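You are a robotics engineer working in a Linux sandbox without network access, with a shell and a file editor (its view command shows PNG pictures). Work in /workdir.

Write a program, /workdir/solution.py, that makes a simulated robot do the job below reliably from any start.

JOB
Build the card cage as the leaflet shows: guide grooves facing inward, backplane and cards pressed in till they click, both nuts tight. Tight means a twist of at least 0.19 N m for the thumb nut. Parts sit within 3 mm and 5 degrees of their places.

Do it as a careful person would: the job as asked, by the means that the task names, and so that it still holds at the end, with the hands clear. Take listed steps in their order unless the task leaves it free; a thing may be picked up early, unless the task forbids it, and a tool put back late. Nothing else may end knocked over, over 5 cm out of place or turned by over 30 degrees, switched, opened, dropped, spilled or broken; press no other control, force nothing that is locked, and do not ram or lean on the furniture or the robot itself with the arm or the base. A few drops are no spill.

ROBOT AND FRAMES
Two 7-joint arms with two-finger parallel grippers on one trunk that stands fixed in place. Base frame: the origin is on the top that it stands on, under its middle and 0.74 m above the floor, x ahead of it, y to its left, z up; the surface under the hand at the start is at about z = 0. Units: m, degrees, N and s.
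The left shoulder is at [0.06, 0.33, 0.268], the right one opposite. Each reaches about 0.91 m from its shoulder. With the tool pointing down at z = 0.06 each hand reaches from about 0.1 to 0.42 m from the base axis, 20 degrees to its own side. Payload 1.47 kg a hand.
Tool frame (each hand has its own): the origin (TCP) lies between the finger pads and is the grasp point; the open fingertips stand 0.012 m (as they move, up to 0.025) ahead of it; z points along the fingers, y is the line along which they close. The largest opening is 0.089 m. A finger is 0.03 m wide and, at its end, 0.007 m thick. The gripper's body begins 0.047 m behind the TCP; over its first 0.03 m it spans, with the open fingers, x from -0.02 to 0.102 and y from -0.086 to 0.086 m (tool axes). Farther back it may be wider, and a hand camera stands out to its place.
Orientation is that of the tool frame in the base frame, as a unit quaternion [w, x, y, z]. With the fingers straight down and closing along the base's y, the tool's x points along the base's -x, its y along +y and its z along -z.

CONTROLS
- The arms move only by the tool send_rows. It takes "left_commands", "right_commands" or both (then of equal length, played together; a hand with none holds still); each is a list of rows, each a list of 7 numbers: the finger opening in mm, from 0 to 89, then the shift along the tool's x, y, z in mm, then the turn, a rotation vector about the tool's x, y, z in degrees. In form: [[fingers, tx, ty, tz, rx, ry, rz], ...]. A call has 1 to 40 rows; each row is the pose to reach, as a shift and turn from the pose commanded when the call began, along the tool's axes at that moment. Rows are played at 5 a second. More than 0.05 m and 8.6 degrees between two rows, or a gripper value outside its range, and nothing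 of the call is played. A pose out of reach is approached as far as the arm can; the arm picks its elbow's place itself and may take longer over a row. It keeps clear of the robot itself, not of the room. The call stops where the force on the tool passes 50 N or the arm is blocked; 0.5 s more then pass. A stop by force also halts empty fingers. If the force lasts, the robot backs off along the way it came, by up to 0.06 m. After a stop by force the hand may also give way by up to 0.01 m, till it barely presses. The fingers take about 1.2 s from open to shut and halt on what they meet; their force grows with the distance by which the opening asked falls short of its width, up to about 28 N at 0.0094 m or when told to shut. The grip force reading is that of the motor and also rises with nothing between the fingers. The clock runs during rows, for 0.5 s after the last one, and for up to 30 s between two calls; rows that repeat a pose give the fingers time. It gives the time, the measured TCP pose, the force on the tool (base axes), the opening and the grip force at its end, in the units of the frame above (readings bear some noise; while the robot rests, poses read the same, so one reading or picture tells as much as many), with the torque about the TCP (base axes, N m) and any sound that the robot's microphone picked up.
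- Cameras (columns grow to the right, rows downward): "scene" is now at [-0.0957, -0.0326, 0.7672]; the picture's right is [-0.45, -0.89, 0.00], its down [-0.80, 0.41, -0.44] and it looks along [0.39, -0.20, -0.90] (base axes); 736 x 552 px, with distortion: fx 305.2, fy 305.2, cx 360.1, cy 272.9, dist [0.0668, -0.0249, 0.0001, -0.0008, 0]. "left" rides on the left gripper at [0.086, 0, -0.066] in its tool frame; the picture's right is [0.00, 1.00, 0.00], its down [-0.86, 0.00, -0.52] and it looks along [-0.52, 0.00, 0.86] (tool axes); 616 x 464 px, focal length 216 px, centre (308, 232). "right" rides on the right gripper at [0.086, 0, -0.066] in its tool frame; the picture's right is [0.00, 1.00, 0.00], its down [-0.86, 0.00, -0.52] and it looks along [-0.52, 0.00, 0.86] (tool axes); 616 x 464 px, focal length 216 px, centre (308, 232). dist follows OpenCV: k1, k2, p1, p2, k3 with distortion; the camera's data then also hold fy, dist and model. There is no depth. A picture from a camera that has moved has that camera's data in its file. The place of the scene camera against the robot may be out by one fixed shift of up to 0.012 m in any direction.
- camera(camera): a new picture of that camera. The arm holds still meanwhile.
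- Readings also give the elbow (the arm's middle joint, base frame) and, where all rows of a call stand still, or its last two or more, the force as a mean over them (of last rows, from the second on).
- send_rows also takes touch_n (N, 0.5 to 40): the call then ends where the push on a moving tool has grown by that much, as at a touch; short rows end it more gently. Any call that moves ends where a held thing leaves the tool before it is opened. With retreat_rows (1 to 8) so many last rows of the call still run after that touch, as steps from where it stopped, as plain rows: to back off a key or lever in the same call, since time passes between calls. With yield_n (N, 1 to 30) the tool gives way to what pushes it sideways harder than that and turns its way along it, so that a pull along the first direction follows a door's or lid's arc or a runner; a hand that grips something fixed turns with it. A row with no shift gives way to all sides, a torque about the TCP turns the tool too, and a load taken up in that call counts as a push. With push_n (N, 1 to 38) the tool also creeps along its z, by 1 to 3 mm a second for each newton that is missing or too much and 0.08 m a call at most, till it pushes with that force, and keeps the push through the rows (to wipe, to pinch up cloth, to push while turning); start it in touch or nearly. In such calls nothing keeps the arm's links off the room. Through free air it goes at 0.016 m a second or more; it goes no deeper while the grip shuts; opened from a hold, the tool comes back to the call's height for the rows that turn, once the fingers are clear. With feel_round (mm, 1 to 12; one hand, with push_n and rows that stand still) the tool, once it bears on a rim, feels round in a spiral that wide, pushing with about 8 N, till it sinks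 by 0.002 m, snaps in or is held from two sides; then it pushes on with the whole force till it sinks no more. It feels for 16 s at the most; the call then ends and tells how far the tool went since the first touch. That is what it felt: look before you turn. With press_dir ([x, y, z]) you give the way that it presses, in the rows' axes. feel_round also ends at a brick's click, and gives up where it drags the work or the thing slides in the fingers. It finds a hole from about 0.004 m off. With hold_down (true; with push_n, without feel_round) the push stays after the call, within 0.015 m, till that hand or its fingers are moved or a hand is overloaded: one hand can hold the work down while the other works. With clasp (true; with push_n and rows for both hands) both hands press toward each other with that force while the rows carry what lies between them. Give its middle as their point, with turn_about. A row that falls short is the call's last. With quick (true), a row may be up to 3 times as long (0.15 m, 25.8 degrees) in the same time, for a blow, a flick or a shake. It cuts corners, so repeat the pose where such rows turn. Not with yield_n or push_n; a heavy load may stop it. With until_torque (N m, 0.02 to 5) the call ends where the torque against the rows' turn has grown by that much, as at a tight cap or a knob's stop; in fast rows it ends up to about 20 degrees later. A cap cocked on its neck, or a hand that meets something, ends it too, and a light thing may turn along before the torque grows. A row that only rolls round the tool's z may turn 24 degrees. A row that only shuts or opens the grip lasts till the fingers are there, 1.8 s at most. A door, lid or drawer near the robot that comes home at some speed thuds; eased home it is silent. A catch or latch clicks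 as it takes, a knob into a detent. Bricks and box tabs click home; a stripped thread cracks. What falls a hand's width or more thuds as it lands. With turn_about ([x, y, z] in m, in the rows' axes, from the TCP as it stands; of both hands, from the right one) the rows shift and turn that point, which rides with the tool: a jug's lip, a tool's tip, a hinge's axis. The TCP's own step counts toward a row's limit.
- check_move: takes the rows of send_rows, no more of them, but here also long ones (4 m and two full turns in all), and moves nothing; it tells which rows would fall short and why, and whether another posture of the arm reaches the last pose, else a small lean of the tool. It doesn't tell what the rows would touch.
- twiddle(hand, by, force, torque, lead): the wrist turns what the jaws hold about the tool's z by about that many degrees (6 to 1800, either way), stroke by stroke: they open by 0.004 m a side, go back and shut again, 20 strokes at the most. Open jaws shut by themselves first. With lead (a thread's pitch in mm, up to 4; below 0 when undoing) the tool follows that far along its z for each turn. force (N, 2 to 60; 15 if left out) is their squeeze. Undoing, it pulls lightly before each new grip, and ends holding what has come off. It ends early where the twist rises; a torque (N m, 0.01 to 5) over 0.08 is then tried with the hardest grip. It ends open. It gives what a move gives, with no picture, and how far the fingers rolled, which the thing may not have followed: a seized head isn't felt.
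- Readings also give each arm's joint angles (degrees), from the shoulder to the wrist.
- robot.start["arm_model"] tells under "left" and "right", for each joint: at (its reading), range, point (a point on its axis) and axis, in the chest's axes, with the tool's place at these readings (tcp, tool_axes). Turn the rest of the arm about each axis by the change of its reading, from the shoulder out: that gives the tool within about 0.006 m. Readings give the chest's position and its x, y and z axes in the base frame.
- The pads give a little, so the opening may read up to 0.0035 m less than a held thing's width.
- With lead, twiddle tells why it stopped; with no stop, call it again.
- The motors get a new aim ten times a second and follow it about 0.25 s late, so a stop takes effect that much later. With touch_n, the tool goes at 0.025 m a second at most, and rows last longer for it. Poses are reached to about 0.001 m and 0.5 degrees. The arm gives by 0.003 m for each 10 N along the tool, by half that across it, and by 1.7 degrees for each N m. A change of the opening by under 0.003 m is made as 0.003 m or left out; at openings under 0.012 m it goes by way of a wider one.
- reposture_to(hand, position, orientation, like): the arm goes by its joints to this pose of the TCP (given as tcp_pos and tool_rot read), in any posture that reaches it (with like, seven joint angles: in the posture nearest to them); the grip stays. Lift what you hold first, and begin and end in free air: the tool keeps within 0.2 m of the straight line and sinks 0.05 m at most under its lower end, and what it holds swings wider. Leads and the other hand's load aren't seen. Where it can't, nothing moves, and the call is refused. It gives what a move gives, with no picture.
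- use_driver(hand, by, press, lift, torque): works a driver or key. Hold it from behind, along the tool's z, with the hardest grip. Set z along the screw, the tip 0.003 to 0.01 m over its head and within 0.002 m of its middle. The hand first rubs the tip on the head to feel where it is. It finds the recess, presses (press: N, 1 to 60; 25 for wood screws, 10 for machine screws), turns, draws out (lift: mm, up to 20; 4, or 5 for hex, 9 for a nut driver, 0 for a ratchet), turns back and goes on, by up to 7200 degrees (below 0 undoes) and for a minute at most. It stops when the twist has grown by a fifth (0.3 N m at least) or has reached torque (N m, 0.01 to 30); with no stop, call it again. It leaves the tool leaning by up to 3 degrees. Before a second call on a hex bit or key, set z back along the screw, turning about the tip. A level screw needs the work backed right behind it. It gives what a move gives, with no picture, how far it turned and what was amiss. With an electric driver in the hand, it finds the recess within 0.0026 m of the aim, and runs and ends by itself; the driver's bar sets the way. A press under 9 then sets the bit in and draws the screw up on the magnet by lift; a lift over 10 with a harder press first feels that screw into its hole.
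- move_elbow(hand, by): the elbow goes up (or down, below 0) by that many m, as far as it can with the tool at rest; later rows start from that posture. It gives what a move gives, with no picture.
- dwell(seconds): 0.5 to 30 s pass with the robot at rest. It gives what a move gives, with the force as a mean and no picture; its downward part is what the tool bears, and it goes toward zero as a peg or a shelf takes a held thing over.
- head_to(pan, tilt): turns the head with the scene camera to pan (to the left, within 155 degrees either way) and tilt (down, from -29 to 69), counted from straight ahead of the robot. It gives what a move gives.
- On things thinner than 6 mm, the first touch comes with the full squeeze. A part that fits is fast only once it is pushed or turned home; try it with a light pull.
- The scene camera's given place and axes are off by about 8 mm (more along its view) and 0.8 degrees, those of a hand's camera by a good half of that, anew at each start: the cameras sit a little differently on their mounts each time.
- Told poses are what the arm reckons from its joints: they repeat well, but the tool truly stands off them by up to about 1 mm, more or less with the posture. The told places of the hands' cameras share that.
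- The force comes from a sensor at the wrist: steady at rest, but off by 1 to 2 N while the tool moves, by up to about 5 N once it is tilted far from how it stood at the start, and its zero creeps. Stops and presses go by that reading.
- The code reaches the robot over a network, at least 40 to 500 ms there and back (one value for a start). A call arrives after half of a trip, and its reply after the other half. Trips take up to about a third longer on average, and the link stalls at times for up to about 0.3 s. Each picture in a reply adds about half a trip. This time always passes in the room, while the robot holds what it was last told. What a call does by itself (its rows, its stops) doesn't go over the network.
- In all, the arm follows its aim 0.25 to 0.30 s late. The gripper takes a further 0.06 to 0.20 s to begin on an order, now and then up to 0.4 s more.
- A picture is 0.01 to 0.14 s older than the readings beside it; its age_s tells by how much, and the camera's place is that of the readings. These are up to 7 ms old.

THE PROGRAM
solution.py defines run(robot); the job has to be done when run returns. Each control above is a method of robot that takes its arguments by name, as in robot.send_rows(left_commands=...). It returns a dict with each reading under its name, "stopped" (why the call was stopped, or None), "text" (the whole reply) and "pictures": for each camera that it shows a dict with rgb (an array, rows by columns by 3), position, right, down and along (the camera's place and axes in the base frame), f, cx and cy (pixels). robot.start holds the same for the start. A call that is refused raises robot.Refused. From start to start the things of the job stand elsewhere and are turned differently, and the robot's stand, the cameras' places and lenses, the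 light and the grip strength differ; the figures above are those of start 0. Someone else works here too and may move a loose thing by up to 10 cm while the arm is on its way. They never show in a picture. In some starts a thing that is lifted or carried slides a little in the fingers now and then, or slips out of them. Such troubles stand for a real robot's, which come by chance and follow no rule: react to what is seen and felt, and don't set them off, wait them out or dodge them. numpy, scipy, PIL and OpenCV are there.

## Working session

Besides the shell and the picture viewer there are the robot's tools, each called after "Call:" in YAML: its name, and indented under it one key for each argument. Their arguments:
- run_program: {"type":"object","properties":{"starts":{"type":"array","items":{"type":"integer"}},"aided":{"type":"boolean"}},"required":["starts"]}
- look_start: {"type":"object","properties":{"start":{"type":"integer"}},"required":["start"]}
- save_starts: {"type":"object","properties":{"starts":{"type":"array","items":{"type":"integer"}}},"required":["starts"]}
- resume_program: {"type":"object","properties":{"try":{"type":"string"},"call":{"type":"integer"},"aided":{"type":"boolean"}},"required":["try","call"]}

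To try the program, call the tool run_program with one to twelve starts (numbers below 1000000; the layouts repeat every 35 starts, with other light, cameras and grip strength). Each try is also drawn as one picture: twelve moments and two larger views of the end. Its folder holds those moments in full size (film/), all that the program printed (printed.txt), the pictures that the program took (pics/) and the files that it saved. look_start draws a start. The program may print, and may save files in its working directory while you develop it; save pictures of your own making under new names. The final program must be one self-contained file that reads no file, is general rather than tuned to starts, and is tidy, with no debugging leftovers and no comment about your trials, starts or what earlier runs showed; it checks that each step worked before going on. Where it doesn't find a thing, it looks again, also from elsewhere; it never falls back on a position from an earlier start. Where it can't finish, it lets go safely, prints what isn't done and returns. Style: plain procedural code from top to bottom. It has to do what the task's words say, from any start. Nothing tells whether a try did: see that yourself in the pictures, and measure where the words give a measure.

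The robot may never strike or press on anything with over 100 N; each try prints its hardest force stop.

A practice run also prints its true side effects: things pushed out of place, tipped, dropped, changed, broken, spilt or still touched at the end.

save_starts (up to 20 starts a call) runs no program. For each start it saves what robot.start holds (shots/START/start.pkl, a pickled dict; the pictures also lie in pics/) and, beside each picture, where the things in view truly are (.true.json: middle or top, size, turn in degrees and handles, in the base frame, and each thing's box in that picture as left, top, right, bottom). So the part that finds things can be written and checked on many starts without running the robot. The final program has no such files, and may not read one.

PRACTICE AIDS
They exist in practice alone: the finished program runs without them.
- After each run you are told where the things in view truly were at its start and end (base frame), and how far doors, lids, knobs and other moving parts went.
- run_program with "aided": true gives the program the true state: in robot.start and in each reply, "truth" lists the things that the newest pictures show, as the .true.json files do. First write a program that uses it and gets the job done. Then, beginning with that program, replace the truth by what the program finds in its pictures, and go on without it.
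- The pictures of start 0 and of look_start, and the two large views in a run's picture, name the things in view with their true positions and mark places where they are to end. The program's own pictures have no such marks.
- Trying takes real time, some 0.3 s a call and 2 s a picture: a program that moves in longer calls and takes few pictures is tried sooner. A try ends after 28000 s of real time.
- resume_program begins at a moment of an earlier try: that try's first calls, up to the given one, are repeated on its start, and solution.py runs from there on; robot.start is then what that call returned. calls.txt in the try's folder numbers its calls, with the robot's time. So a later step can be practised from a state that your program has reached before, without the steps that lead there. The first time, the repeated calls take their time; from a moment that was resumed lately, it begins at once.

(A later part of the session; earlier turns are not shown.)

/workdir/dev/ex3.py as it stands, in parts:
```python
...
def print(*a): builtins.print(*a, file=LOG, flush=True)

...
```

```bash
cd /workdir && cat src/i_know.py
```

```text
# ---------------------------------------------------------------- keeping track of things

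SURE = 0.4  # the share of matched edges from which a thing counts as seen


def is_known(name):
    return where(name)[2, 3] > NOWHERE[2, 3] / 2


def is_near(A, B, shift, turn):
    change = twist(inv(A) @ B)
    return np.linalg.norm(change[:3]) < shift and np.linalg.norm(change[3:]) < turn


def name_cards(views):
    """Tells the cards in the rack apart by the colours of their handles."""
    corner = where('rack')[:2, 3] - 25 * CELL
    maps = colour_maps(views, [(colour, 99) for colour in COLOURS], corner, (51, 51), joined([]))
    handles = carry(where('rack'), [(x, y, 0) for x in RACK_SLOTS for y in (-10, 0, 10)])
    i, j = np.rint((handles[:, :2] - corner) / CELL).astype(int).T
    for name, slot in zip(CARDS, linear_sum_assignment(-maps[:, j, i].reshape(4, 4, 3).sum(2))[1]):
        things[name]['pose'] = pose(RACK_SLOTS[slot], 0, 4)


def look_round(hand, distance, direction, rolls):
    views = []
    for roll in rolls:
        go(hand, upright(hand, distance, direction, HIGH, roll))
        views.append(look(hand))
    return views


def look_over(T, rolls=(-120, 0, 120)):
    """Pictures from above a place, with the hand that is nearest to it."""
    hand = min(HANDS, key=lambda side: bearing(side, T)[0] + 100 * (side in state['parked']))
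    distance, direction = bearing(hand, T)
    return look_round(hand, np.clip(distance, 250, 520), direction, rolls)


def lookouts():
    """The places from above which all of the bench can be seen."""
    places = [where(name) for name in ('rack', 'holder', 'cage') if is_known(name)]
    return places + [upright(hand, 300, direction, 0) for hand in HANDS for direction in (0, -70 * SIDE[hand])]


def seek(names, views=()):
    """Looks down from above where the things were, and then elsewhere, till they are found."""
    views = list(views)
    places = [where(name) for name in names if is_known(name)]
    for name in names:
        put(name, NOWHERE)
    for T in places + lookouts():
        views += look_over(T)
        if all([is_known(name) or find(name, views[-9:]) for name in names]):
            return views
    raise RuntimeError('not found: ' + ', '.join(name for name in names if not is_known(name)))


def survey():
    """Looks round with each hand, learns how its camera sits, and finds all the things."""
    list_things()
    views, state['mount'] = {}, {hand: np.eye(4) for hand in HANDS}
    for hand in HANDS[::-1]:
        views[hand] = look_round(hand, 300, -37 * SIDE[hand], range(-150, 151, 60))
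        calibrate(views[hand], [])
    both = views['left'] + views['right']
    found = [name for name in ('rack', 'holder', 'cage', 'backplane') if find(name, both, least=0.3)]
    for hand in HANDS:
        calibrate(views[hand], found)
    for name in found:
        put(name, NOWHERE)
    missing = [name for name in ('rack', 'holder', 'cage', 'backplane', 'leaflet', 'bar', *NUTS) if not find(name, both)]
    _log('survey: missing', missing, 'mounts', [twist(state['mount'][hand]) for hand in HANDS])
    missing = [name for name in missing if name != 'leaflet']
    both = seek(missing, both) if missing else both
    name_cards(both)
    state['home'] = where('cage')[:3, 3]
    state['mat'] = colour_maps(both, [('mat', 1)], MAP_CORNER, MAP_SIZE, solids(things))[0]


def refit(name, view, shift):
    """Corrects the place of a thing that stands on the bench, known to about that shift; returns the match."""
    T = where(name)
    put(name, pose(*T[:2, 3], 0, rz=yaw_of(T)))
    match = fit([(name, view)], {name: (shift, shift, 0.8, 0, 0, 0.4 * shift)}, search=shift > 2)
    _log('   refit', name, round(match, 2), twist(inv(T) @ where(name)), _error(name))
    if match < SURE:
        put(name, T)
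    return match


def refit_rider(name, view, spreads):
    """Corrects the pose of a part against the thing in which it stands; returns the match."""
    T = where(name)
    match = fit([(name, view)], {name: spreads}, search=max(spreads) > 2)
    _log('   rider', name, round(match, 2), twist(inv(T) @ where(name)), _error(name))
    return match


def support(views, T, samples):
    """How strongly the pictures show an edge at each sample."""
    traces = [trace(view, T, samples, 3) for view in views]
    return np.mean([(weight * np.exp(-0.5 * (offset / 1.2) ** 2)).max(1) for weight, offset, _, _ in traces], 0)


def refit_slide(name, views, pivot, guesses):
    """Tries whether the part has slid upright and tipped about the pivot's x, by about these (mm, degrees).

    Only a change that the pictures clearly bear out is taken.
    """
    start = best = where(name)
    base, samples = things[name]['base'], visible_edges(name, views[0])
    slope = trace(views[0], start, samples, 1)[2]
    for slide, tip in guesses:
        things['pivot'] = {'shape': shape([], []), 'pose': pivot, 'base': None}
        put(name, start, 'pivot')
        fit([('pivot', view) for view in views], {'pivot': (0.1, 0.3, slide, tip + 0.05, 0.05, 0.05)})
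        telling = abs(slope @ twist(inv(best) @ where(name))) > 2
        gain = (support(views, where(name), samples) - support(views, best, samples))[telling].sum() / (telling.sum() + 8)
        risen = base in HANDS and where('pivot')[2, 3] > pivot[2, 3] + 1
        if gain > (0.22 if tip else 0.17) + 0.15 * risen:
            best = where(name)
            _log('   SLID', name, round(gain, 2), telling.sum(), twist(inv(pivot) @ where('pivot'))[1:4], _error(name))
    put(name, best, base)
    del things['pivot']


def refit_load(hand, view, earlier=()):
    """Looks whether the part has slid down or tipped between the pads since it was gripped.

    Earlier pictures, which show it against another background, help to tell its edges from others.
    """
    name, T = load_of(hand), where(hand)
    views = [view] + [{**other, 'camera': view['camera'], 'tool': view['tool']} for other in earlier]
    pads = pose(*carry(T, (0, 0, fingertip(gap_of(hand)) - 8)), rz=np.degrees(np.arctan2(T[1, 1], T[0, 1])))
    things[name]['pose'] = things[name]['gripped']
    refit_slide(name, views, pads, ((3, 0), (8, 0), (3, 3), (8, 8)))
    _log('   load', _error(name))


def is_in_place(name, view):
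    """Looks whether a loose thing still lies where it was; if it does not, finds where it has gone."""
    T, match = where(name), refit(name, view, 4)
    if match < 0.55 or name == 'bar':
        if not find(name, [view], T[:2, 3], (130, 130), least=max(match, 0.5)) and match < SURE:
            rise(view['hand'])
            seek([name])
            return False
    step = things[name]['symmetry']
    put(name, where(name) @ pose(rz=step * round(wrap(yaw_of(T) - yaw_of(where(name))) / step)))
    return is_near(T, where(name), 10, 6)


def rests(name):
    """How a part may come to rest on a spot of the mat: the spots of colour, and the poses that show them."""
    ways = [(things[name]['shape']['colours'], [pose(rz=turn) for turn in range(0, 180, 30 if name in GUIDES else 180)])]
    if name in GUIDES:
        ways.append(([spots('white', 10, range(-36, 37, 12), (-2, 2)), surround(116, 44)],
                     [pose(-44, 0, z, ry=90) @ pose(rz=turn) for z, turn in ((7, 0), (6, 90))]))
    if name in NUTS:
        ways.append(([spots('yellow', 17, (-3, 3), (-5, 5)), surround(50, 56)],
                     [pose(z=12.5, rz=turn) @ pose(-7, ry=90) @ pose(rz=90) for turn in range(0, 180, 15)]))
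    if name in CARDS:
        ways = [([spots('covered', 8, (-33, 24), (-44, -34, 34, 44)), spots('vivid', 16, (40, 44), (-10, 0, 10)),
                  spots('mat', 8, (-48, 44), (-48, -40, 40, 48)), surround(124, 130)],
                 [pose(z=z, ry=tilt) @ pose(z=-48.5, rz=turn) for z, tilt, turn in ((8.7, 88, 0), (6.2, 83, 180))])]
    return ways


def fit_rest(name, views, T, poses):
    """Leaves the part on the spot near T, in that of the poses which the views bear out best; returns the match."""
    results = []
    for rest in poses:
        put('spot', T)
        things[name].update(base='spot', pose=rest)
        pairs = [('spot', view) for view in clearest('spot', views, 4)]
        fit(pairs, {'spot': (5, 5, 0, 0, 0, 5)})
        results.append((fit(pairs, {'spot': (1, 1, 0.7, 0.3, 0.3, 1)}), where('spot'), rest))
    _log('   rest', name, np.array([result[0] for result in results]), twist(T)[[0, 1, 5]])
    match, things['spot']['pose'], things[name]['pose'] = max(results, key=lambda result: result[0])
    return match


def find_groove(name, views):
    """Of the poses in which a guide fills the same room, takes that whose groove shows best in the views."""
    def evidence(T):
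        things[name]['pose'] = T
        seen = [(view, visible_edges(name, view)) for view in views]
        return sum((support([view], where(name), samples) - 0.2).sum() for view, samples in seen if len(samples[0]))

    whole, ends = things[name]['shape'], [pose()] + [pose(z=88, rx=180)] * is_lying(name)
    choices = [things[name]['pose'] @ end @ pose(rz=turn) for end in ends for turn in (0, 180)]
    things[name]['shape'] = groove_shape()
    _log('   groove', np.array([evidence(T) for T in choices]))
    things[name].update(pose=max(choices, key=evidence), shape=whole)


def top_of(name):
    return carry(where(name), things[name]['shape']['boxes'].reshape(-1, 3))[:, 2].max()


def look_closely(name):
    """Pictures of a part on its spot from as low as a hand gets, from up to four sides."""
    room, poses = obstacles(name), {hand: [] for hand in HANDS}
    for hand in HANDS:
        for heading in range(0, 360, 90):
            heights = [where('spot') @ pose(rz=heading) @ downward(-30, 0, top_of(name) + z, 0) for z in (35, 70, 110, 150)]
            poses[hand] += [T for T in heights if strain(hand, T, 70, room) < np.inf
                            and bearing(hand, T)[0] > 250 - T[2, 3] / 2][:1]
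    hand, views = max(HANDS, key=lambda side: len(poses[side]) - 0.5 * (side in state['parked'])), []
    for T in poses[hand]:
        go(hand, raised(T, hand_blocks(70)))
        move(hand, T, gap=70, rests=2)
        views.append(look(hand))
        rise(hand)
    return views


def search(name, near):
    """Looks for a fallen part near a place and then all over the bench, and finds out how it rests."""
    views = []
    for place, reach in [(near, 160)] + [(T, 400) for T in [near] + lookouts()]:
        put(name, NOWHERE)
        views += look_over(place, (-120, 0, 120) if reach < 400 else (-60, 60, 150))
        finds = []
        for things['spot']['shape']['colours'], poses in rests(name):
            for colour_match, T in likely_places('spot', views[-6:], place[:2, 3], (reach, reach)):
                match = fit_rest(name, views[-6:], T, poses[:3])
                finds += [(colour_match + match, where('spot'), things[name]['pose'], poses)] * (match > 0.4)
        if finds:
            _, T, rest, poses = max(finds, key=lambda one: one[0])
            put('spot', T)
            things[name].update(base='spot', pose=rest)
            close = look_closely(name) or views[-3:]
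            if fit_rest(name, close, T, poses) > 0.55:
                if name in GUIDES:
                    find_groove(name, close)
                _log('FOUND', name, twist(where(name)), _error(name))
                return
    put(name, NOWHERE)
    raise RuntimeError(f'the {name} is not found')


def locate(name, places, near):
    """Finds a part that has got away: at one of the places (base, pose), or else on the mat."""
    for base, T in places:
        put(name, NOWHERE)
        views = look_over(where(base) @ T)
        for view in views:
            refit(base, view, 3)
        results = []
        for spreads in ((1, 1, 1, 1, 1, 1), (2, 3, 4, 3, 2, 2), (3, 5, 10, 6, 3, 3)):
            things[name].update(base=base, pose=T)
            results.append((fit([(name, view) for view in views], {name: spreads}), things[name]['pose']))
            _log('   locate', name, base, round(results[-1][0], 2), twist(inv(T) @ things[name]['pose']), _error(name))
        match, things[name]['pose'] = max(results, key=lambda result: result[0] + 0.05 * (result is results[0]))
        if match > 0.5:
            return
    search(name, near)
```

```bash
cd /workdir && cat src/e_find.py src/f_world.py src/h_move.py
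```

```text
# ---------------------------------------------------------------- finding things by their colours
# Ranges of brightness, warmth and greenness, as logarithms against the colour of the mat.

PAINT = {'mat': ((-0.6, -0.14, -0.08), (0.35, 0.15, 0.08)), 'black': ((-4, -0.1, -0.2), (-0.55, 0.8, 0.12)),
         'steel': ((-0.7, 0.18, -0.1), (0.7, 0.52, 0.06)), 'white': ((-0.1, 0.3, -0.1), (1.2, 0.8, 0.1)),
         'red': ((-1.0, 0.9, -1.5), (0.5, 4, -0.2)), 'green': ((-0.9, -0.3, 0.25), (0.4, 0.6, 1.5)),
         'blue': ((-0.8, -2.5, -0.4), (0.5, -0.25, 0.1)), 'yellow': ((-0.7, 0.85, 0.08), (0.7, 4, 1.2))}
CELL = 4.0
MAP_CORNER, MAP_SIZE = np.array([-100, -700]), (200, 350)
CORNERS = np.array([(x, y, z) for x in (-1, 1) for y in (-1, 1) for z in (-1, 1)], float)


def painted(view, colour):
    """Where the picture has that colour, as ones and zeros."""
    if colour == 'covered':
        return 1 - painted(view, 'mat')
    if 'tones' not in view:
        rgb = cv2.GaussianBlur(view['rgb'].astype(np.float32), (0, 0), 0.7) + 6
        upper = rgb[:260:4, ::4].reshape(-1, 3)
        blueness = upper[:, 2] / upper[:, 0]
        low, high = np.percentile(blueness, [78, 95])
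        r, g, b = cv2.split(np.log(rgb / np.median(upper[(blueness >= low) & (blueness <= high)], 0)))
        view['tones'] = cv2.merge([(r + g + b) / 3, r - b, g - (r + b) / 2])
    ranges = [PAINT[c] for c in (COLOURS if colour == 'vivid' else [colour])]
    return np.max([cv2.inRange(view['tones'], np.array(low), np.array(high)) for low, high in ranges], 0) / np.float32(255)


def outlook(view, screens):
    """How well each pixel shows the bench: best straight down, not at all behind the gripper or the screens."""
    E = eye(view)
    rows, columns = np.indices(view['rgb'].shape[:2], np.float32)
    x, y = (columns - view['centre'][0]) / view['f'], (rows - view['centre'][1]) / view['f']
    steep = -(E[2, 0] * x + E[2, 1] * y + E[2, 2]) / np.sqrt(1 + x * x + y * y)
    weight = (np.maximum(steep, 0) ** 2 * (400 / E[2, 3]) ** 2).astype(np.float32)
    for frame, half in zip(*joined([screens, blocks(view['tool'], gripper_boxes(view['gap'])[1:])])):
        X = carry(inv(E) @ frame, CORNERS * half)
        cuts = [a + (b - a) * (10 - a[2]) / (b[2] - a[2]) for a in X[X[:, 2] < 10] for b in X[X[:, 2] > 10]]
        if (X[:, 2] > 10).any():
            pixels = project(view, np.array([*X[X[:, 2] > 10], *cuts]))
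            cv2.fillConvexPoly(weight, cv2.convexHull(np.rint(pixels).astype(np.int32)), 0)
    return weight


def colour_maps(views, wanted, corner, size, screens):
    """Plans of the bench, one for each (colour, height): the share of the views that show the colour there."""
    shown, seen = np.full((2, len(wanted), size[1], size[0]), 0.03, np.float32)
    shown *= 0.2
    for view in views:
        weight, U = outlook(view, screens), inv(eye(view))
        K = np.array([[view['f'], 0, view['centre'][0]], [0, view['f'], view['centre'][1]], [0, 0, 1]])
        for k, (colour, z) in enumerate(wanted):
            H = K @ U[:3] @ np.array([[CELL, 0, corner[0]], [0, CELL, corner[1]], [0, 0, z], [0, 0, 1]])
            for plan, picture in ((shown[k], weight * painted(view, colour)), (seen[k], weight)):
                plan += cv2.warpPerspective(picture, H, tuple(size), flags=cv2.INTER_LINEAR | cv2.WARP_INVERSE_MAP)
    return shown / seen


def likely_places(name, views, middle, reach):
    """The free poses on the bench, within reach (x, y) of the middle, at which the thing's colours fit best."""
    groups = things[name]['shape']['colours']
    frames, halves = solids(other for other in things if other not in family(name))
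    border = int(max(np.linalg.norm(points, axis=1).max() for _, _, points in groups) / CELL) + 2
    half = np.ceil(np.array(reach) / CELL).astype(int)
    corner = np.array(middle) - (half + border) * CELL
    maps = colour_maps(views, [group[:2] for group in groups], corner, 2 * (half + border) + 1, (frames, halves + 4))
    yaws = np.arange(0, things[name]['symmetry'], 5.0)
    score = np.ones((len(yaws), 2 * half[1] + 1, 2 * half[0] + 1), np.float32)
    for plan, (_, _, points) in zip(maps, groups):
        for layer, yaw in zip(score, yaws):
            cells = np.rint(points @ pose(rz=yaw)[:2, :2].T / CELL).astype(int) + border
            layer *= sum(plan[j:j + layer.shape[0], i:i + layer.shape[1]] for i, j in cells) / len(cells)
    places = []
    for _ in range(8):
        k, j, i = np.unravel_index(score.argmax(), score.shape)
        match, T = score[k, j, i] ** (1 / len(groups)), pose(*corner + CELL * (np.array([i, j]) + border), rz=yaws[k])
        core = things[name]['shape']['boxes'][:1] + [(7, 7, 0), (-7, -7, 0)]
        if match > 0.55 and not overlap(blocks(T, core), (frames, halves), -1):
            places.append((match, T))
        score[abs(wrap(yaws - yaws[k])) < 30, max(j - 7, 0):j + 8, max(i - 7, 0):i + 8] = 0
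    return [place for place in places[:5] if place[0] > 0.85 * places[0][0]]


def clearest(name, views, count):
    """The views that show most of the thing, all from one hand."""
    def worth(view):
        return len(visible_edges(name, view)[0]) / np.linalg.norm(where(name)[:3, 3] - view['camera'][:3, 3]) ** 2
    views = sorted(views, key=worth, reverse=True)
    return [view for view in views if view['hand'] == views[0]['hand']][:count]


def find(name, views, middle=(300, 0), reach=(560, 920), least=0.5):
    """Searches the views for the thing and leaves it at the best place; tells whether it is really there."""
    before, results = things[name]['pose'], [(0.0, 0.0, None)]
    for colour_match, T in likely_places(name, views, middle, reach):
        put(name, T)
        pairs = [(name, view) for view in clearest(name, views, 3)]
        fit(pairs, {name: (6, 6, 0, 0, 0, 2.5)})
        results.append((colour_match, fit(pairs, {name: (2, 2, 1.5, 0.3, 0.3, 1)}), where(name)))
        _log('   cand', name, twist(where(name))[[0, 1, 5]], round(colour_match, 2), round(results[-1][1], 2))
    _, edge_match, T = max(results, key=lambda result: result[0] + result[1])
    things[name]['pose'] = T if edge_match > least else before
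    return edge_match > least


GUIDES = [f'guide {k + 1}' for k in range(8)]
CARDS = [f'{colour} card' for colour in COLOURS]
NUTS = ['first nut', 'second nut']
NOWHERE = pose(z=-5000)


def list_things():
    def add(name, its_shape, T=NOWHERE, base=None, symmetry=360):
        things[name] = {'shape': its_shape, 'pose': T, 'base': base, 'origin': (base, T), 'symmetry': symmetry,
                        'tried': [], 'seated': False}

    things.clear()
    add('trunk', shape([], round_boxes(0, 62, 52) + [box(-22, 0, 60, 132, 216, 70), box(-55, 0, 132, 800, 150, 70)]), pose())
    for hand in HANDS:
        add(hand + ' column', shape([], round_boxes(0, 330, 66)), pose(*SHOULDER[hand][:2]))
    add('leaflet', easel_shape())
    add('sheet', sheet_shape(), pose(z=4, rx=60), 'leaflet')
    add('rack', rack_shape())
    for name, x, connector in zip(CARDS, RACK_SLOTS, CONNECTORS):
        add(name, card_shape(*connector), pose(x, 0, 4), 'rack')
    add('holder', holder_shape(), symmetry=180)
    for k, name in enumerate(GUIDES):
        add(name, guide_shape(), pose(rz=180 * (k // 4)) @ pose(SLOTS[k % 4], 26, 4.4), 'holder')
    add('spot', shape([], []))
    add('cage', cage_shape())
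    add('backplane', board_shape())
    add('bar', bar_shape(), symmetry=180)
    for name in NUTS:
        add(name, nut_shape(), symmetry=1)


def recolour_cage():
    """Sets the spots of colour by which the cage is found to what has been built into it."""
    tops = {name: things[name]['pose'][:2, 3] for name in family('cage')[1:]}
    guides, cards = ([tops[name] + (0, y) for name in names if name in tops for y in ys]
                     for names, ys in ((GUIDES, (-3, 3)), (CARDS, (-10, 0, 10))))
    sockets = [(x, y) for x in SLOTS for y in (-52, 52) if all(np.hypot(*(top - (x, y))) > 5 for top in guides)]
    groups = [('black', 26, sockets), ('white', 95, [] if cards else guides), ('vivid', 116, cards)]
    things['cage']['shape']['colours'] = [(colour, z, np.array(points)) for colour, z, points in groups if points] + [
        spots('covered', 3, range(-105, 106, 35), (-58, 0, 58)), spots('covered', 76, (-113, 113), (-58, -20, 20, 58)),
        surround(270, 190)]


def calibrate(views, names):
    """Finds how a camera sits on its mount, from the fingers and from things that it saw from several sides.

    The fingers stand out dark when the brightest of all the pictures is taken at each pixel.
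    """
    fingers = {**views[0], 'slopes': slopes_of(np.max([view['rgb'] for view in views], 0))}
    things['fingers'] = {'shape': fingers_shape(fingers['gap']), 'pose': fingers['tool'], 'base': None}
    spreads = {'fingers': (0,) * 6, **{name: (3, 3, 1, 0.2, 0.2, 1.5) for name in names}}
    pairs = [('fingers', fingers)] * (6 if names else 1) + [(name, view) for name in names for view in views]
    for shift, turn in [(1, 0.4)] * 4 if names else [(6, 0), (3, 0), (1, 0)]:
        for name in names:
            fit([(name, view) for view in clearest(name, views, 3)], {name: (2, 2, 1.5, 0, 0, 0.7)})
        fit(pairs, spreads, (shift, shift, shift, turn, turn, turn + 0.1), search=not names)
    del things['fingers']


# ---------------------------------------------------------------- moving the arms
# Whatever goes amiss raises a RuntimeError, upon which the step is tried anew.

SIDE = {'left': 1, 'right': -1}
HIGH = 330.0


def reading(hand):
    T = np.eye(4)
    T[:3, :3] = Rotation.from_quat(np.roll(state['reply'][hand + '_tool_rot'], -1)).as_matrix()
    T[:3, 3] = np.array(state['reply'][hand + '_tcp_pos']) * 1000
    return T


def sensed(hand, what):
    return np.array(state['reply'][f'{hand}_{what}'], float)


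def gap_of(hand):
    return 1000 * float(sensed(hand, 'finger_gap'))


def aim_of(hand):
    return state['aim'][hand]


def note_reply(reply):
    state['reply'] = reply
    state['clicks'] += 'snap' in reply['text']
    for hand in HANDS:
        state['tool'][hand] = reading(hand)


def use(control, **arguments):
    """Uses a control that moves the robot; returns why it was stopped, or ''."""
    try:
        note_reply(getattr(state['robot'], control)(**arguments))
    except state['robot'].Refused as refusal:
        raise RuntimeError(f'{control} was refused: {refusal}')
    return state['reply']['stopped'] or ''


def look(hand):
    """A picture from the hand's camera, whose told place is freed of its mean offset from the arm's readings."""
    view = make_view(hand, state['robot'].camera(camera=hand)['pictures'][hand], gap_of(hand))
    state['offsets'][hand].append(reading(hand)[:3, 3] - view['tool'][:3, 3])
    for key in ('camera', 'tool'):
        view[key] = moved(view[key], np.mean(state['offsets'][hand][-12:], 0))
    state['tool'][hand] = view['tool']
    return view


def move(hand, *way, gap=None, rests=0, turn=8.0, **forces):
    """Takes the tool along straight lines through these poses; tells whether a touch (touch_n) stopped it."""
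    state['gap'][hand] = state['gap'][hand] if gap is None else gap
    start = state['aim'][hand]
    path = [start]
    for T in way:
        corner, change = path[-1], twist(inv(path[-1]) @ T)
        count = int(max(np.linalg.norm(change[:3]) / 45, np.linalg.norm(change[3:]) / turn)) + 1
        path += [corner @ pose(*change * (k + 1) / count) for k in range(count)]
    rows = [[float(state['gap'][hand]), *twist(inv(start) @ T).tolist()] for T in path[len(way) > 0:] + path[-1:] * rests]
    stop = use('send_rows', **{hand + '_commands': rows}, **forces)
    short = 'out of reach' in state['reply']['text']
    state['aim'][hand] = reading(hand) if stop or short else path[-1]
    if short or (stop and not ('touch_n' in forces and 'the force on the tool' in stop)):
        raise RuntimeError(stop or f'the {hand} arm does not reach')
    return bool(stop)


def swing(hand, T):
    """Takes the tool to the pose by the arm's joints, with the elbow raised first if it finds no way."""
    joints = posture(hand, T)
    if joints is None:
        raise RuntimeError(f'the {hand} arm does not reach')
    order = dict(hand=hand, position=(T[:3, 3] / 1000).tolist(), like=joints.tolist(),
                 orientation=np.roll(Rotation.from_matrix(T[:3, :3]).as_quat(), 1).tolist())
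    try:
        stop = use('reposture_to', **order)
    except RuntimeError:
        move(hand, moved(aim_of(hand), (0, 0, 20)))
        stop = use('move_elbow', hand=hand, by=0.2) or use('reposture_to', **order)
    state['aim'][hand] = reading(hand) if stop else T
    if stop:
        raise RuntimeError(stop)


def loaded_hand(hand):
    name = load_of(hand)
    return hand_blocks(gap_of(hand), name, name and inv(things[name]['pose']))


def rise(hand, gap=None):
    """Lifts the hand straight up, gently at first, to where it can travel."""
    start = aim_of(hand)
    height = raised(start, loaded_hand(hand))[2, 3] - start[2, 3]
    if height > 1 or gap is not None:
        move(hand, *[moved(start, (0, 0, z)) for z in (4, 12, 26) if z < height], moved(start, (0, 0, height)), gap=gap)


def clashes(hand, way, limit):
    """At how many places the hand would come too near something on this way; counts no further than the limit."""
    parts, room, joints, count = loaded_hand(hand), obstacles(load_of(hand)), sensed(hand, 'joint angles'), 0
    for T in way:
        start, joints = joints, posture(hand, T)
        if joints is None:
            return np.inf
        for share in np.linspace(0, 1, 3 + int(abs(joints - start).max() / 3))[1:-1]:
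            U = tool_at(hand, start + share * (joints - start))
            count += overlap((U @ parts[0], parts[1]), room, 5) or meets_column(hand, U, parts)
            if count >= limit:
                return count
    return count


def find_way(hand, T, direct):
    """The poses by which the hand gets to T with the fewest clashes: directly, if it may, or by a way round."""
    start = aim_of(hand)
    ends = [bearing(hand, U)[1] for U in (start, T)]
    low, high = (230, min(ends) - 25, 260, -160), (480, max(ends) + 25, 420, 160)
    ways = [[T]] + [[moved(U, (0, 0, z)) for U in (start, T)] + [T] for z in (40, 90)] if direct else []
    ways += [[upright(hand, *state['chance'].uniform(low, high)) for _ in range(1 + k // 60)] + [T] for k in range(160)]
    fewest, best = np.inf, [T]
    for way in ways:
        count = clashes(hand, way, fewest)
        if count < fewest:
            fewest, best = count, way
        if count == 0:
            break
    _log('   way round', len(best), fewest) if len(best) > 1 or fewest else 0
    return best


def travel(hand, T):
    """Brings the hand through free air to the pose, by another way where the arm refuses one."""
    if np.linalg.norm(twist(inv(aim_of(hand)) @ T)) < 15:
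        move(hand, T, rests=1)
        return
    for refusals in range(4):
        try:
            for U in find_way(hand, T, refusals == 0):
                swing(hand, U)
            return
        except RuntimeError as trouble:
            if refusals == 3 or 'refused' not in str(trouble):
                raise


def park(hand):
    """Draws the arm in and puts it away on its own side."""
    travel(hand, upright(hand, 210, bearing(hand, aim_of(hand))[1], HIGH))
    swing(hand, upright(hand, 210, 105 * SIDE[hand], HIGH))
    swing(hand, upright(hand, 380, 105 * SIDE[hand], HIGH))
    state['parked'].add(hand)


def go(hand, T):
    """Brings the hand to the pose, with the other arm out of its way."""
    for other in HANDS:
        if other != hand and other not in state['parked']:
            park(other)
    if hand in state['parked']:
        swing(hand, upright(hand, 210, 105 * SIDE[hand], HIGH))
        swing(hand, upright(hand, 210, bearing(hand, T)[1], HIGH))
        state['parked'].remove(hand)
    travel(hand, T)
```

```bash
cd /workdir && cat src/b_shape.py | sed -n 1,191p; ls runs/030_start68/pics | head -40; cat dev/t_lying.py | head -40
```

```text
# ---------------------------------------------------------------- shapes
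# A shape has edges, which are fitted to pictures; boxes, which hide edges and must not be run into; and spots
# of colour, by which it is found. An edge is (start, end, normal of its face, shade, radius): shade +1 or -1
# tells that its face is the brighter (in red) or the darker side; with a radius it is a flank of a rod about that line.

def polygon(corners, shade=0):
    corners = np.array(corners, float)
    normal = unit(np.cross(corners, np.roll(corners, -1, 0)).sum(0))
    return [(a, b, normal, shade, 0.0) for a, b in zip(corners, np.roll(corners, -1, 0))]


def patch(axis, side, level, u0, u1, v0, v1, shade=0):
    """A rectangle square to an axis and facing to one side of it."""
    corners = [np.roll([level, u, v], axis) for u, v in ((u0, v0), (u1, v0), (u1, v1), (u0, v1))]
    return polygon(corners[::side], shade)


def lid(x, y, z, width, depth, shade=0):
    return patch(2, 1, z, x - width / 2, x + width / 2, y - depth / 2, y + depth / 2, shade)


def disc(x, y, z, radius, shade=0):
    angles = np.linspace(0, 2 * np.pi, 17)[:-1]
    return polygon([(x + 1.02 * radius * np.cos(a), y + 1.02 * radius * np.sin(a), z) for a in angles], shade)


def rod(x, y, z0, z1, radius, shade=0):
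    return [(np.array([x, y, z0]), np.array([x, y, z1]), np.zeros(3), shade * s, radius * s) for s in (1, -1)]


def box(x, y, z0, z1, width, depth):
    return np.array([[x - width / 2, y - depth / 2, z0], [x + width / 2, y + depth / 2, z1]])


def outline(block, shade=0):
    """The edges of a box, each to be used only where it stands against the background."""
    edges = []
    for axis in range(3):
        u, v = (axis + 1) % 3, (axis + 2) % 3
        for side, level in ((-1, block[0, axis]), (1, block[1, axis])):
            edges += [edge[:4] + (np.nan,) for edge in patch(axis, side, level, *block[:, u], *block[:, v], shade)]
    return edges


def spots(colour, z, xs, ys):
    return colour, z, np.array([(x, y) for x in xs for y in ys], float)


def surround(width, depth):
    """Spots of bare mat round a footprint."""
    xs, ys = np.linspace(-width / 2, width / 2, 9), np.linspace(-depth / 2, depth / 2, 5)
    return 'mat', 3, np.array([(x, y) for x in xs for y in ys if x in xs[[0, -1]] or y in ys[[0, -1]]])


def shape(edges, boxes, colours=(), step=2.5):
    rows = []
    for a, b, normal, shade, radius in edges:
        count = max(1, int(np.linalg.norm(b - a) / step + 0.37))
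        rows += [np.r_[a + (b - a) * (k + 0.5) / count, unit(b - a), normal, shade, radius] for k in range(count)]
    return {'edges': np.array(rows).reshape(-1, 11), 'boxes': np.reshape(boxes, (-1, 2, 3)), 'colours': colours}


# ---------------------------------------------------------------- the things of the kit
# Each has its origin under its middle. The front of the cage, with the colour marks, is toward -y.

COLOURS = ('red', 'green', 'blue', 'yellow')
SLOTS = (-60, -20, 20, 60)
RACK_SLOTS = (-66, -22, 22, 66)
CONNECTORS = ((-16, 38), (-6, 34), (9, 36), (19, 30))
STUDS = ((-104, 30), (104, 30))


def cage_shape():
    floor = box(0, 0, 0, 6.4, 230, 135.2)
    edges, boxes = [edge for edge in lid(0, 0, 6.4, 224, 135.2) if edge[0][1] == edge[1][1]], [floor]
    for x, y in ((0, 0), (84, 20), (-84, 20), (40, 28), (40, -28), (-40, 28), (-40, -28)):
        edges += disc(x, y, 14, 4, 1)
    for x in SLOTS:
        for y in (-52, 52):
            edges += lid(x, y, 28.5, 20, 18, 1) + lid(x, y, 27, 15, 13, -1)
            boxes.append(box(x, y, 6.4, 26.5, 20, 18))
    for x, y in STUDS:
        side = np.sign(x)
        wall, post = box(113.6 * side, 0, 0, 82.5, 2.8, 135.2), box(x, y, 6.4, 101.3, 14, 14)
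        edges += outline(wall) + lid(x, y, 101.3, 14, 14) + rod(x, y, 105, 125, 3, 1) + disc(x, y, 128, 2.4, 1)
        for vent in range(-50, 11, 10):
            edges += patch(0, -side, 112.2 * side, vent - 2, vent + 2, 29.5, 69, -1)
            edges += patch(0, side, 115 * side, vent - 2, vent + 2, 29.5, 69, -1)
        boxes += [wall, post, box(x, y, 101.3, 127, 4, 4)]
    return shape(edges, boxes, [spots('steel', 3, range(-70, 71, 20), (-16, 16)), spots('black', 26, SLOTS, (-52, 52)),
                                spots('steel', 26, (-40, 0, 40), (-50, 50)), surround(270, 190)])


def board_shape():
    plate = box(0, 0, 0, 2, 184, 78)
    edges, boxes = outline(plate, -1) + disc(84, -20, 2, 3.2) + disc(-84, -20, 2, 3.2), [plate]
    for x, (y, length) in zip(SLOTS, CONNECTORS):
        boxes.append(box(x, y, 2, 15.3, 12, length))
        edges += outline(boxes[-1], 1) + lid(x, y, 13.8, 2.4, length - 5.4, -1) + lid(x + 12, -34, 2.4, 7.3, 7.3, 1)
    light = np.array([(x + dx, y + dy) for x, (y, _) in zip(SLOTS, CONNECTORS) for dx in (-3, 3) for dy in (-10, 0, 10)])
    return shape(edges, boxes, [spots('black', 3, (-84, -40, 0, 40, 84), (-22, 0, 22)), ('white', 13, light),
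                                surround(210, 104)])


def holder_shape():
    plate = box(0, 0, 0, 4, 190, 80)
    boxes = [plate] + [box(x, y, 4, 15.5, 20, 18) for x in SLOTS for y in (-26, 26)]
    return shape(outline(plate, -1) + disc(89, 0, 4.5, 2.8, 1) + disc(-89, 0, 4.5, 2.8, 1), boxes,
                 [spots('black', 3, range(-80, 81, 20), (-30, 0, 30)), spots('white', 88, SLOTS, (-26, 26)),
                  surround(220, 110)])


def guide_shape():
    body = box(0, 0, 0, 88, 14, 12)
    top = [(x, y, 88) for x, y in ((-7, -6), (-3.9, -6), (-3.9, -1), (3.9, -1), (3.9, -6), (7, -6), (7, 6), (-7, 6))]
    flanks = [edge for edge in outline(body, 1) if min(edge[0][2], edge[1][2]) < 88]
    return shape(flanks + polygon(top), [body], [spots('white', 86, (-3, 3), (-3, 3)), spots('white', 45, (0,), (0,)),
                                                 surround(50, 50)], step=2.0)


def groove_shape():
    """The groove of a guide alone: it faces -y and flares at the top."""
    face = [(x, -6, z) for x, z in ((3.9, 88), (1.2, 81), (1.2, 0), (-1.2, 0), (-1.2, 81), (-3.9, 88))]
    notch = [(x, y, 88) for x, y in ((-3.9, -6), (-3.9, -1), (3.9, -1), (3.9, -6))]
    edges = [(a, b, np.array([0, -1, 0]), 1, 0.0) for a, b, *_ in polygon(face)[:-1] if a[2] != b[2]]
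    edges += [(a, b, np.array([0, 0, 1]), 0, 0.0) for a, b, *_ in polygon(notch)[:-1]]
    return shape(edges, [box(0, 0, 0, 88, 14, 12)], step=1.0)


def rack_shape():
    plate = box(0, 0, 0, 4, 203, 117)
    boxes = [plate] + [box(x, 0, 4, 28, 9, 107) for x in RACK_SLOTS]
    return shape(outline(plate, -1) + disc(96, 0, 4.5, 2.8, 1) + disc(-96, 0, 4.5, 2.8, 1), boxes,
                 [spots('vivid', 99, RACK_SLOTS, (-10, 0, 10)), spots('vivid', 88, RACK_SLOTS, (-40,)),
                  spots('steel', 88, RACK_SLOTS, (34, 42)), surround(240, 150)])


def card_shape(y, length):
    boxes = [box(0, 0, 9, 78.5, 1.6, 100), box(0, 0, 78.5, 81.4, 19.5, 107), box(0, 0, 81.4, 97, 12.4, 33.5)]
    tab = [edge for edge in outline(box(0, y, 0, 9, 1.6, length - 5.6)) if min(edge[0][2], edge[1][2]) < 9]
    return shape(outline(boxes[0]) + outline(boxes[1]) + outline(boxes[2]) + lid(0, -40, 81.4, 14, 16) + tab, boxes, step=2.0)


def bar_shape():
    body = box(0, 0, 0, 12, 16, 228)
    return shape(outline(body, -1) + disc(0, 104, 12, 3.7) + disc(0, -104, 12, 3.7), [body],
                 [spots('black', 13, (0,), range(-90, 91, 10)), spots('mat', 3, (-26, 26), range(-100, 101, 20)),
                  spots('black', 13, (-4, 0, 4), (-110, -96, 96, 110)), spots('mat', 13, (-8, 0, 8), (-128, 128))])


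def nut_shape():
    return shape(disc(0, 0, 14, 12.5) + disc(0, 0, 14, 3.25, -1) + rod(0, 0, 1, 13, 12.5), [box(0, 0, 0, 13.8, 17, 17)],
                 [spots('yellow', 13, (-5, 5), (-5, 5)), surround(50, 50)], step=1.5)


def easel_shape():
    """The foot of the leaflet, from the middle of its front edge."""
    foot = box(0, 94, 0, 5, 420, 188)
    ends = [spots(colour, 3, [side * x], (6, 12)) for side in (1, -1) for colour, x in (('white', 200), ('mat', 226))]
    return shape(outline(foot), [foot],
                 [spots('white', 3, range(-190, 191, 20), (12,)), spots('mat', 3, range(-190, 191, 20), (-14,))] + ends)


def sheet_shape():
    sheet = box(0, 150, -3, 0, 420, 300)
    return shape(outline(sheet), [sheet], step=5.0)


def round_boxes(z0, z1, radius):
    return [box(0, 0, z0, z1, a * radius, b * radius) for a, b in ((2, 0.7), (1.55, 1.55), (0.7, 2))]


def fingers_shape(gap):
    """The finger pads as they show in a picture, in the tool frame."""
    tip = fingertip(gap) - 0.9
    pads = [box(0, side * (gap / 2 + 3.5), tip - 35, tip, 29.4, 6.6) for side in (1, -1)]
    edges = [(a, b, *rest) for pad in pads for a, b, *rest in outline(pad, -1)
             if min(a[2], b[2]) == tip or (a[2] != b[2] and a[0] < 0)]
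    return shape(edges, pads, step=1.0)


def gripper_boxes(gap):
    """Camera, body, upper links, and for each finger its pad, knuckle and lower link, in the tool frame."""
    tip, half = fingertip(gap), gap / 2
    boxes = [box(70, 0, -100, -47, 64, 44), box(0, 0, -280, -47, 76, 104), box(0, 0, -77, -40, 36, 104 + 0.76 * gap)]
    for side in (1, -1):
        boxes += [box(0, side * (half + 3.5), tip - 37, tip, 30, 7), box(0, side * (half + 10), tip - 55, tip - 30, 32, 20),
                  box(0, side * (half + 19), tip - 72, tip - 50, 32, 30)]
    return np.array(boxes)
000_left.json
000_left.png
000_right.json
000_right.png
000_scene.json
000_scene.png
009_right.json
009_right.png
011_right.json
011_right.png
014_right.json
014_right.png
016_right.json
016_right.png
019_right.json
019_right.png
021_right.json
021_right.png
031_left.json
031_left.png
034_left.json
034_left.png
036_left.json
036_left.png
039_left.json
039_left.png
041_left.json
041_left.png
044_left.json
044_left.png
047_left.json
047_left.png
050_left.json
050_left.png
057_left.json
057_left.png
060_left.json
060_left.png
070_left.json
070_left.png
import sys; sys.path.insert(0,'/workdir/dev')
from vt import *
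np.set_printoptions(precision=1,suppress=True,linewidth=200)
def load(d,k):
    f=sorted(glob.glob(d+'/snap_*.pkl'),key=lambda f:int(f.split('_')[-1][:-4]))[k]
    st,th=pickle.load(open(f,'rb')); list_things(); state.update(st)
    for n,t in th.items(): things[n].update(t)
which=sys.argv[1]; rng=np.random.default_rng(int(sys.argv[2])); ok=n=0
for d in sorted(glob.glob('/workdir/runs/02[23]_start*'))[int(sys.argv[2])%2::2]:
  for rep in range(2):
    try: load(d,{'guide':3,'card':10,'nut':14}[which])
    except IndexError: continue
    name={'guide':'guide 3','card':'green card','nut':'first nut'}[which]
    a=where(name)[:2,3]; b=where('cage')[:2,3]; put(name,NOWHERE); room=solids(things)
    poses=rests(name)[-1][1]
    for _ in range(1000):
        p=a+(b-a)*rng.uniform()+rng.normal(size=2)*90
        put('spot',pose(*p,0,rz=rng.uniform(0,360))); things[name].update(base='spot',pose=poses[rng.integers(len(poses))],tried=[])
        if not overlap(solids([name]),room,2) and 60<p[0]<560: break
    t=time.time()
    pre=''
    try:
        if not can_be_taken(name): h,T,sh=plan_drag(name); put('spot',moved(where('spot'),sh)); pre=f'DRAG {sh[:2].round()} '
        choose_way(name,False); w=state['way']; r=pre+f"{w['hand']} cost {w['cost']:.0f} grip {w['number']} {'relay' if 'relay' in w else ''} {'LYING' if w['goal'][2,2]<0.5 else ''}"; ok+=1
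    except RuntimeError as e: r=pre+'NONE '+str(e)[8:20]
    n+=1; print(d[-2:],p,[round(bearing(h,where('spot'))[0]) for h in HANDS],r,f'{time.time()-t:.0f}s',flush=True)
print(which,ok,'of',n)
```

```bash
cd /workdir && ls runs/030_start68/pics | sed -n 41,70p | tr '\n' ' '; python3 -c "
import cv2,numpy as np
ims=[cv2.imread(f'runs/030_start68/pics/{n:03d}_left.png') for n in (114,116,118,120)]
print([i is None for i in ims])
cv2.imwrite('/tmp/v.png',np.vstack([np.hstack(ims[:2]),np.hstack(ims[2:])]))"; cat src/d_see.py | sed -n 1,195p
```

```text
076_left.json 076_left.png 082_left.json 082_left.png 086_left.json 086_left.png 090_left.json 090_left.png 096_left.json 096_left.png 102_left.json 102_left.png 106_left.json 106_left.png 110_left.json 110_left.png 116_left.json 116_left.png 125_left.json 125_left.png 128_left.json 128_left.png 130_left.json 130_left.png 132_left.json 132_left.png 135_left.json 135_left.png 137_left.json 137_left.png [True, False, True, True]


# ---------------------------------------------------------------- what is known of the room
# Each thing has a shape and a pose; the pose counts from what it rides on: the bench (None), a thing or a hand.

state = {}
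things = {}


def put(name, T, base=None):
    """Notes that the thing is at this pose of the base frame and from now on rides on the base."""
    things[name].update(base=base, pose=inv(where(base)) @ T)


def where(name):
    if name is None:
        return np.eye(4)
    if name in HANDS:
        return state['tool'][name]
    return where(things[name]['base']) @ things[name]['pose']


def family(name):
    """The thing and all that rides on it."""
    return [name] + [member for other in things if things[other]['base'] == name for member in family(other)]


def blocks(T, boxes):
    """Boxes given in a frame, as the poses of their middles and their half sizes."""
    frames = np.repeat(T[None], len(boxes), 0)
    frames[:, :3, 3] = carry(T, boxes.mean(1))
    return frames, (boxes[:, 1] - boxes[:, 0]) / 2


def joined(parts):
    parts = list(parts) + [(np.zeros((0, 4, 4)), np.zeros((0, 3)))]
    return np.concatenate([part[0] for part in parts]), np.concatenate([part[1] for part in parts])


def solids(names):
    return joined(blocks(where(name), things[name]['shape']['boxes']) for name in names)


def overlap(ours, theirs, margin):
    """Whether any of our blocks comes nearer than the margin to any of theirs (by separating axes)."""
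    (A, a), (B, b) = ours, theirs
    span = B[None, :, :3, 3] - A[:, None, :3, 3]
    extent = np.einsum('nij,nj->ni', abs(A[:, :3, :3]), a)[:, None] + np.einsum('nij,nj->ni', abs(B[:, :3, :3]), b)
    i, j = np.nonzero((abs(span) < extent + margin).all(2))
    U, V = A[i, :3, :3].transpose(0, 2, 1), B[j, :3, :3].transpose(0, 2, 1)
    axes = np.concatenate([U, V, unit(np.cross(U[:, :, None], V[:, None] + 1e-6)).reshape(-1, 9, 3)], 1)
    gaps = abs(np.einsum('nki,ni->nk', axes, span[i, j]))
    for W, half in ((U, a[i]), (V, b[j])):
        gaps -= np.einsum('nkm,nm->nk', abs(np.einsum('nki,nmi->nkm', axes, W)), half)
    return bool((gaps.max(1) < margin).any())


# ---------------------------------------------------------------- pictures

MOUNT = pose(86.45, 0, -66.1, ry=-31.147) @ pose(rz=90)


def slopes_of(rgb):
    smooth = cv2.GaussianBlur(rgb.astype(np.float32), (0, 0), 0.6)
    return [cv2.Scharr(smooth, -1, dx, 1 - dx, scale=1 / 32) for dx in (1, 0)]


def make_view(hand, picture, gap):
    camera = np.eye(4)
    camera[:3, :3] = Rotation.from_matrix(np.array([picture[k] for k in ('right', 'down', 'along')]).T).as_matrix()
    camera[:3, 3] = np.array(picture['position']) * 1000
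    return {'hand': hand, 'camera': camera, 'tool': camera @ inv(MOUNT), 'gap': gap, 'rgb': picture['rgb'],
            'slopes': slopes_of(picture['rgb']), 'f': picture['f'], 'centre': np.array([picture['cx'], picture['cy']]) - 0.5}


def eye(view):
    """The camera's true pose: the told one, corrected for how it sits on its mount."""
    return view['camera'] @ state['mount'][view['hand']]


def project(view, X):
    return X[..., :2] / np.maximum(X[..., 2:], 1.0) * view['f'] + view['centre']


def in_picture(view, pixels, margin):
    return (pixels > margin).all(-1) & (pixels < np.array(view['rgb'].shape[1::-1]) - 1 - margin).all(-1)


def hidden(origin, points, frames, halves):
    """Which sight lines from the origin to the points pass through one of the blocks."""
    start = np.einsum('bi,bij->bj', origin - frames[:, :3, 3], frames[:, :3, :3]).astype(np.float32)
    near, far = 0.0, 1.0
    for k in range(3):
        ray = ((points - origin) @ frames[:, :3, k].T).astype(np.float32) + 1e-6
        a, b = (-halves[:, k] - start[:, k]).astype(np.float32) / ray, (halves[:, k] - start[:, k]).astype(np.float32) / ray
        near, far = np.maximum(near, np.minimum(a, b)), np.minimum(far, np.maximum(a, b))
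    return (near < far).any(1)


def visible_edges(name, view):
    """The edge samples of a thing and its riders that the view should show, in the thing's frame."""
    members, T, origin = family(name), where(name), eye(view)[:3, 3]
    rows = []
    for member in members:
        U, edges = where(member), things[member]['shape']['edges']
        rows.append(np.c_[carry(U, edges[:, :3]), edges[:, 3:6] @ U[:3, :3].T, edges[:, 6:9] @ U[:3, :3].T, edges[:, 9:]])
    point, along, normal, shade, radius = np.split(np.concatenate(rows), [3, 6, 9, 10], axis=1)
    sight = unit(origin - point)
    point = point + np.nan_to_num(radius) * unit(np.cross(along, sight))
    seen = ((normal * sight).sum(1) > 0.1) | ~normal.any(1)
    seen &= ~np.isnan(radius[:, 0]) | ((np.cross(along, normal) * sight).sum(1) < 0.1)
    seen &= (abs((along * sight).sum(1)) < 0.97) & in_picture(view, project(view, carry(inv(eye(view)), point)), 4)
    seen = np.flatnonzero(seen & ((point - origin) @ eye(view)[:3, 2] > 25))
    own, others = solids(members), solids(other for other in things if other not in members)
    screens = [(own[0], own[1] - 0.2)]
    if name != 'fingers':
        screens += [(others[0], others[1] + 1.0), blocks(view['tool'], gripper_boxes(view['gap'])[1:])]
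    seen = seen[~hidden(origin, point[seen] + 1.5 * sight[seen], *joined(screens))]
    return carry(inv(T), point[seen]), along[seen] @ T[:3, :3], shade[seen, 0]


def trace(view, T, samples, reach):
    """Looks across each sample for edges in the picture.

    Returns their weights and offsets (pixels), and how the offsets change with the thing's and the camera's pose.
    """
    point, along, shade = samples
    U = inv(eye(view)) @ T
    X = carry(U, point)
    pixel = project(view, X)
    tangent = unit(project(view, X + along @ U[:3, :3].T) - pixel)
    across = np.c_[tangent[:, 1], -tangent[:, 0]]
    steps = np.arange(-2 * reach - 1, 2 * reach + 2) / 2
    at = (pixel[:, None] + steps[:, None] * across[:, None]).astype(np.float32)
    gx, gy = (cv2.remap(slope, at, None, cv2.INTER_CUBIC) for slope in view['slopes'])
    rise = gx * across[:, None, :1] + gy * across[:, None, 1:]
    strength = np.sqrt((rise ** 2).mean(2))
    a, b, c = strength[:, :-2], strength[:, 1:-1], strength[:, 2:]
    lighter = np.where(shade[:, None] > 0, rise[..., 0], rise.sum(2))
    square = ((rise ** 2).sum(2) > 0.8 * (gx ** 2 + gy ** 2).sum(2)) & (lighter * shade[:, None] >= 0)
    weight = np.where((b >= a) & (b > c) & (b > 2) & square[:, 1:-1], b / (b + 5), 0)
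    offset = steps[1:-1] + 0.25 * (a - c) / np.minimum(a - 2 * b + c, -1e-3)
    g = np.c_[across * view['f'], -(across * (pixel - view['centre'])).sum(1)] / X[:, 2:]
    h = g @ U[:3, :3]
    return weight, offset, np.c_[h, np.radians(np.cross(point, h))], -np.c_[g, np.radians(np.cross(X, g))]


def fit(pairs, spreads, mount_spread=(0,) * 6, search=True):
    """Moves things, and the camera on its mount, till their edges lie on those in the pictures.

    pairs lists (thing, view); spreads gives for each thing how unsure its six freedoms are, in its own axes.
    Returns the share of the edge samples that were matched.
    """
    names, hand = list(spreads), pairs[0][1]['hand']
    spread = np.r_[np.ravel([spreads[name] for name in names]), mount_spread] + 1e-4
    total, chance = np.zeros(len(spread)), np.random.default_rng(0)
    for stage, width in enumerate((1.0, 0.35) * search + (0, 0, 0, 0)):
        if stage in (0, 2):
            samples = [visible_edges(name, view) for name, view in pairs]
        weights, offsets, slopes, reach = [], [], [], 24 if width else 4
        for (name, view), some in zip(pairs, samples):
            if len(some[0]):
                weight, offset, by_thing, by_mount = trace(view, where(name), some, reach)
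                slope = np.zeros((len(weight), len(spread)))
                slope[:, 6 * names.index(name):][:, :6], slope[:, -6:] = by_thing, by_mount
                weights.append(weight), offsets.append(offset), slopes.append(slope)
        if sum(map(len, weights)) < 12:
            return 0.0
        weight, offset, slope = np.concatenate(weights), np.concatenate(offsets), np.concatenate(slopes)
        if width:
            step = best_shift(weight, slope, spread * width, chance)
        else:
            scale = (1.5, 1.0, 0.7, 0.6)[stage - 2 * search]
            weight = weight / (1 + (offset / scale) ** 2) ** 2
            nearest = np.arange(len(weight)), weight.argmax(1)
            weight, offset = weight[nearest], offset[nearest]
            normal = slope.T @ (slope * weight[:, None]) + np.diag(spread ** -2)
            step = np.linalg.solve(normal, slope.T @ (weight * offset) - total / spread ** 2)
        total += step
        for k, name in enumerate(names):
            things[name]['pose'] = things[name]['pose'] @ pose(*step[6 * k:6 * k + 6])
        state['mount'][hand] = state['mount'][hand] @ pose(*step[-6:])
    return float(np.mean((weight > 0) & (abs(offset - slope @ step) < 0.9)))


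def best_shift(weight, slope, spread, chance):
    """Of many random changes of pose, the one that lays most samples on edges."""
    some = chance.permutation(len(weight))[:600]
    weight, slope = weight[some], slope[some]
    shifts = chance.normal(size=(3000, len(spread))) * spread * chance.uniform(0.3, 1.3, (3000, 1))
    blur = 1.2 + 0.3 * np.sqrt((slope ** 2 @ spread ** 2).mean())
    cells = np.arange(weight.shape[1])
    merit = np.minimum(weight @ np.exp(-0.5 * ((cells[:, None] - cells) / blur) ** 2), 0.8)
    cell = np.clip(np.rint(2 * shifts @ slope.T).astype(int) + len(cells) // 2, 0, len(cells) - 1)
    return shifts[merit[np.arange(len(some)), cell].sum(1).argmax()][ WARN:0@0.007] global loadsave.cpp:275 findDecoder imread_('runs/030_start68/pics/114_left.png'): can't open/read file: check file path/integrity
[ WARN:0@0.016] global loadsave.cpp:275 findDecoder imread_('runs/030_start68/pics/118_left.png'): can't open/read file: check file path/integrity
[ WARN:0@0.016] global loadsave.cpp:275 findDecoder imread_('runs/030_start68/pics/120_left.png'): can't open/read file: check file path/integrity
Traceback (most recent call last):
  File "<string>", line 5, in <module>
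    cv2.imwrite('/tmp/v.png',np.vstack([np.hstack(ims[:2]),np.hstack(ims[2:])]))
                                        ~~~~~~~~~^^^^^^^^^
ValueError: all the input arrays must have same number of dimensions, but the array at index 0 has 1 dimension(s) and the array at index 1 has 3 dimension(s)
```

View /tmp/v.png

```text
The path /tmp/v.png does not exist. Please provide a valid path.
```

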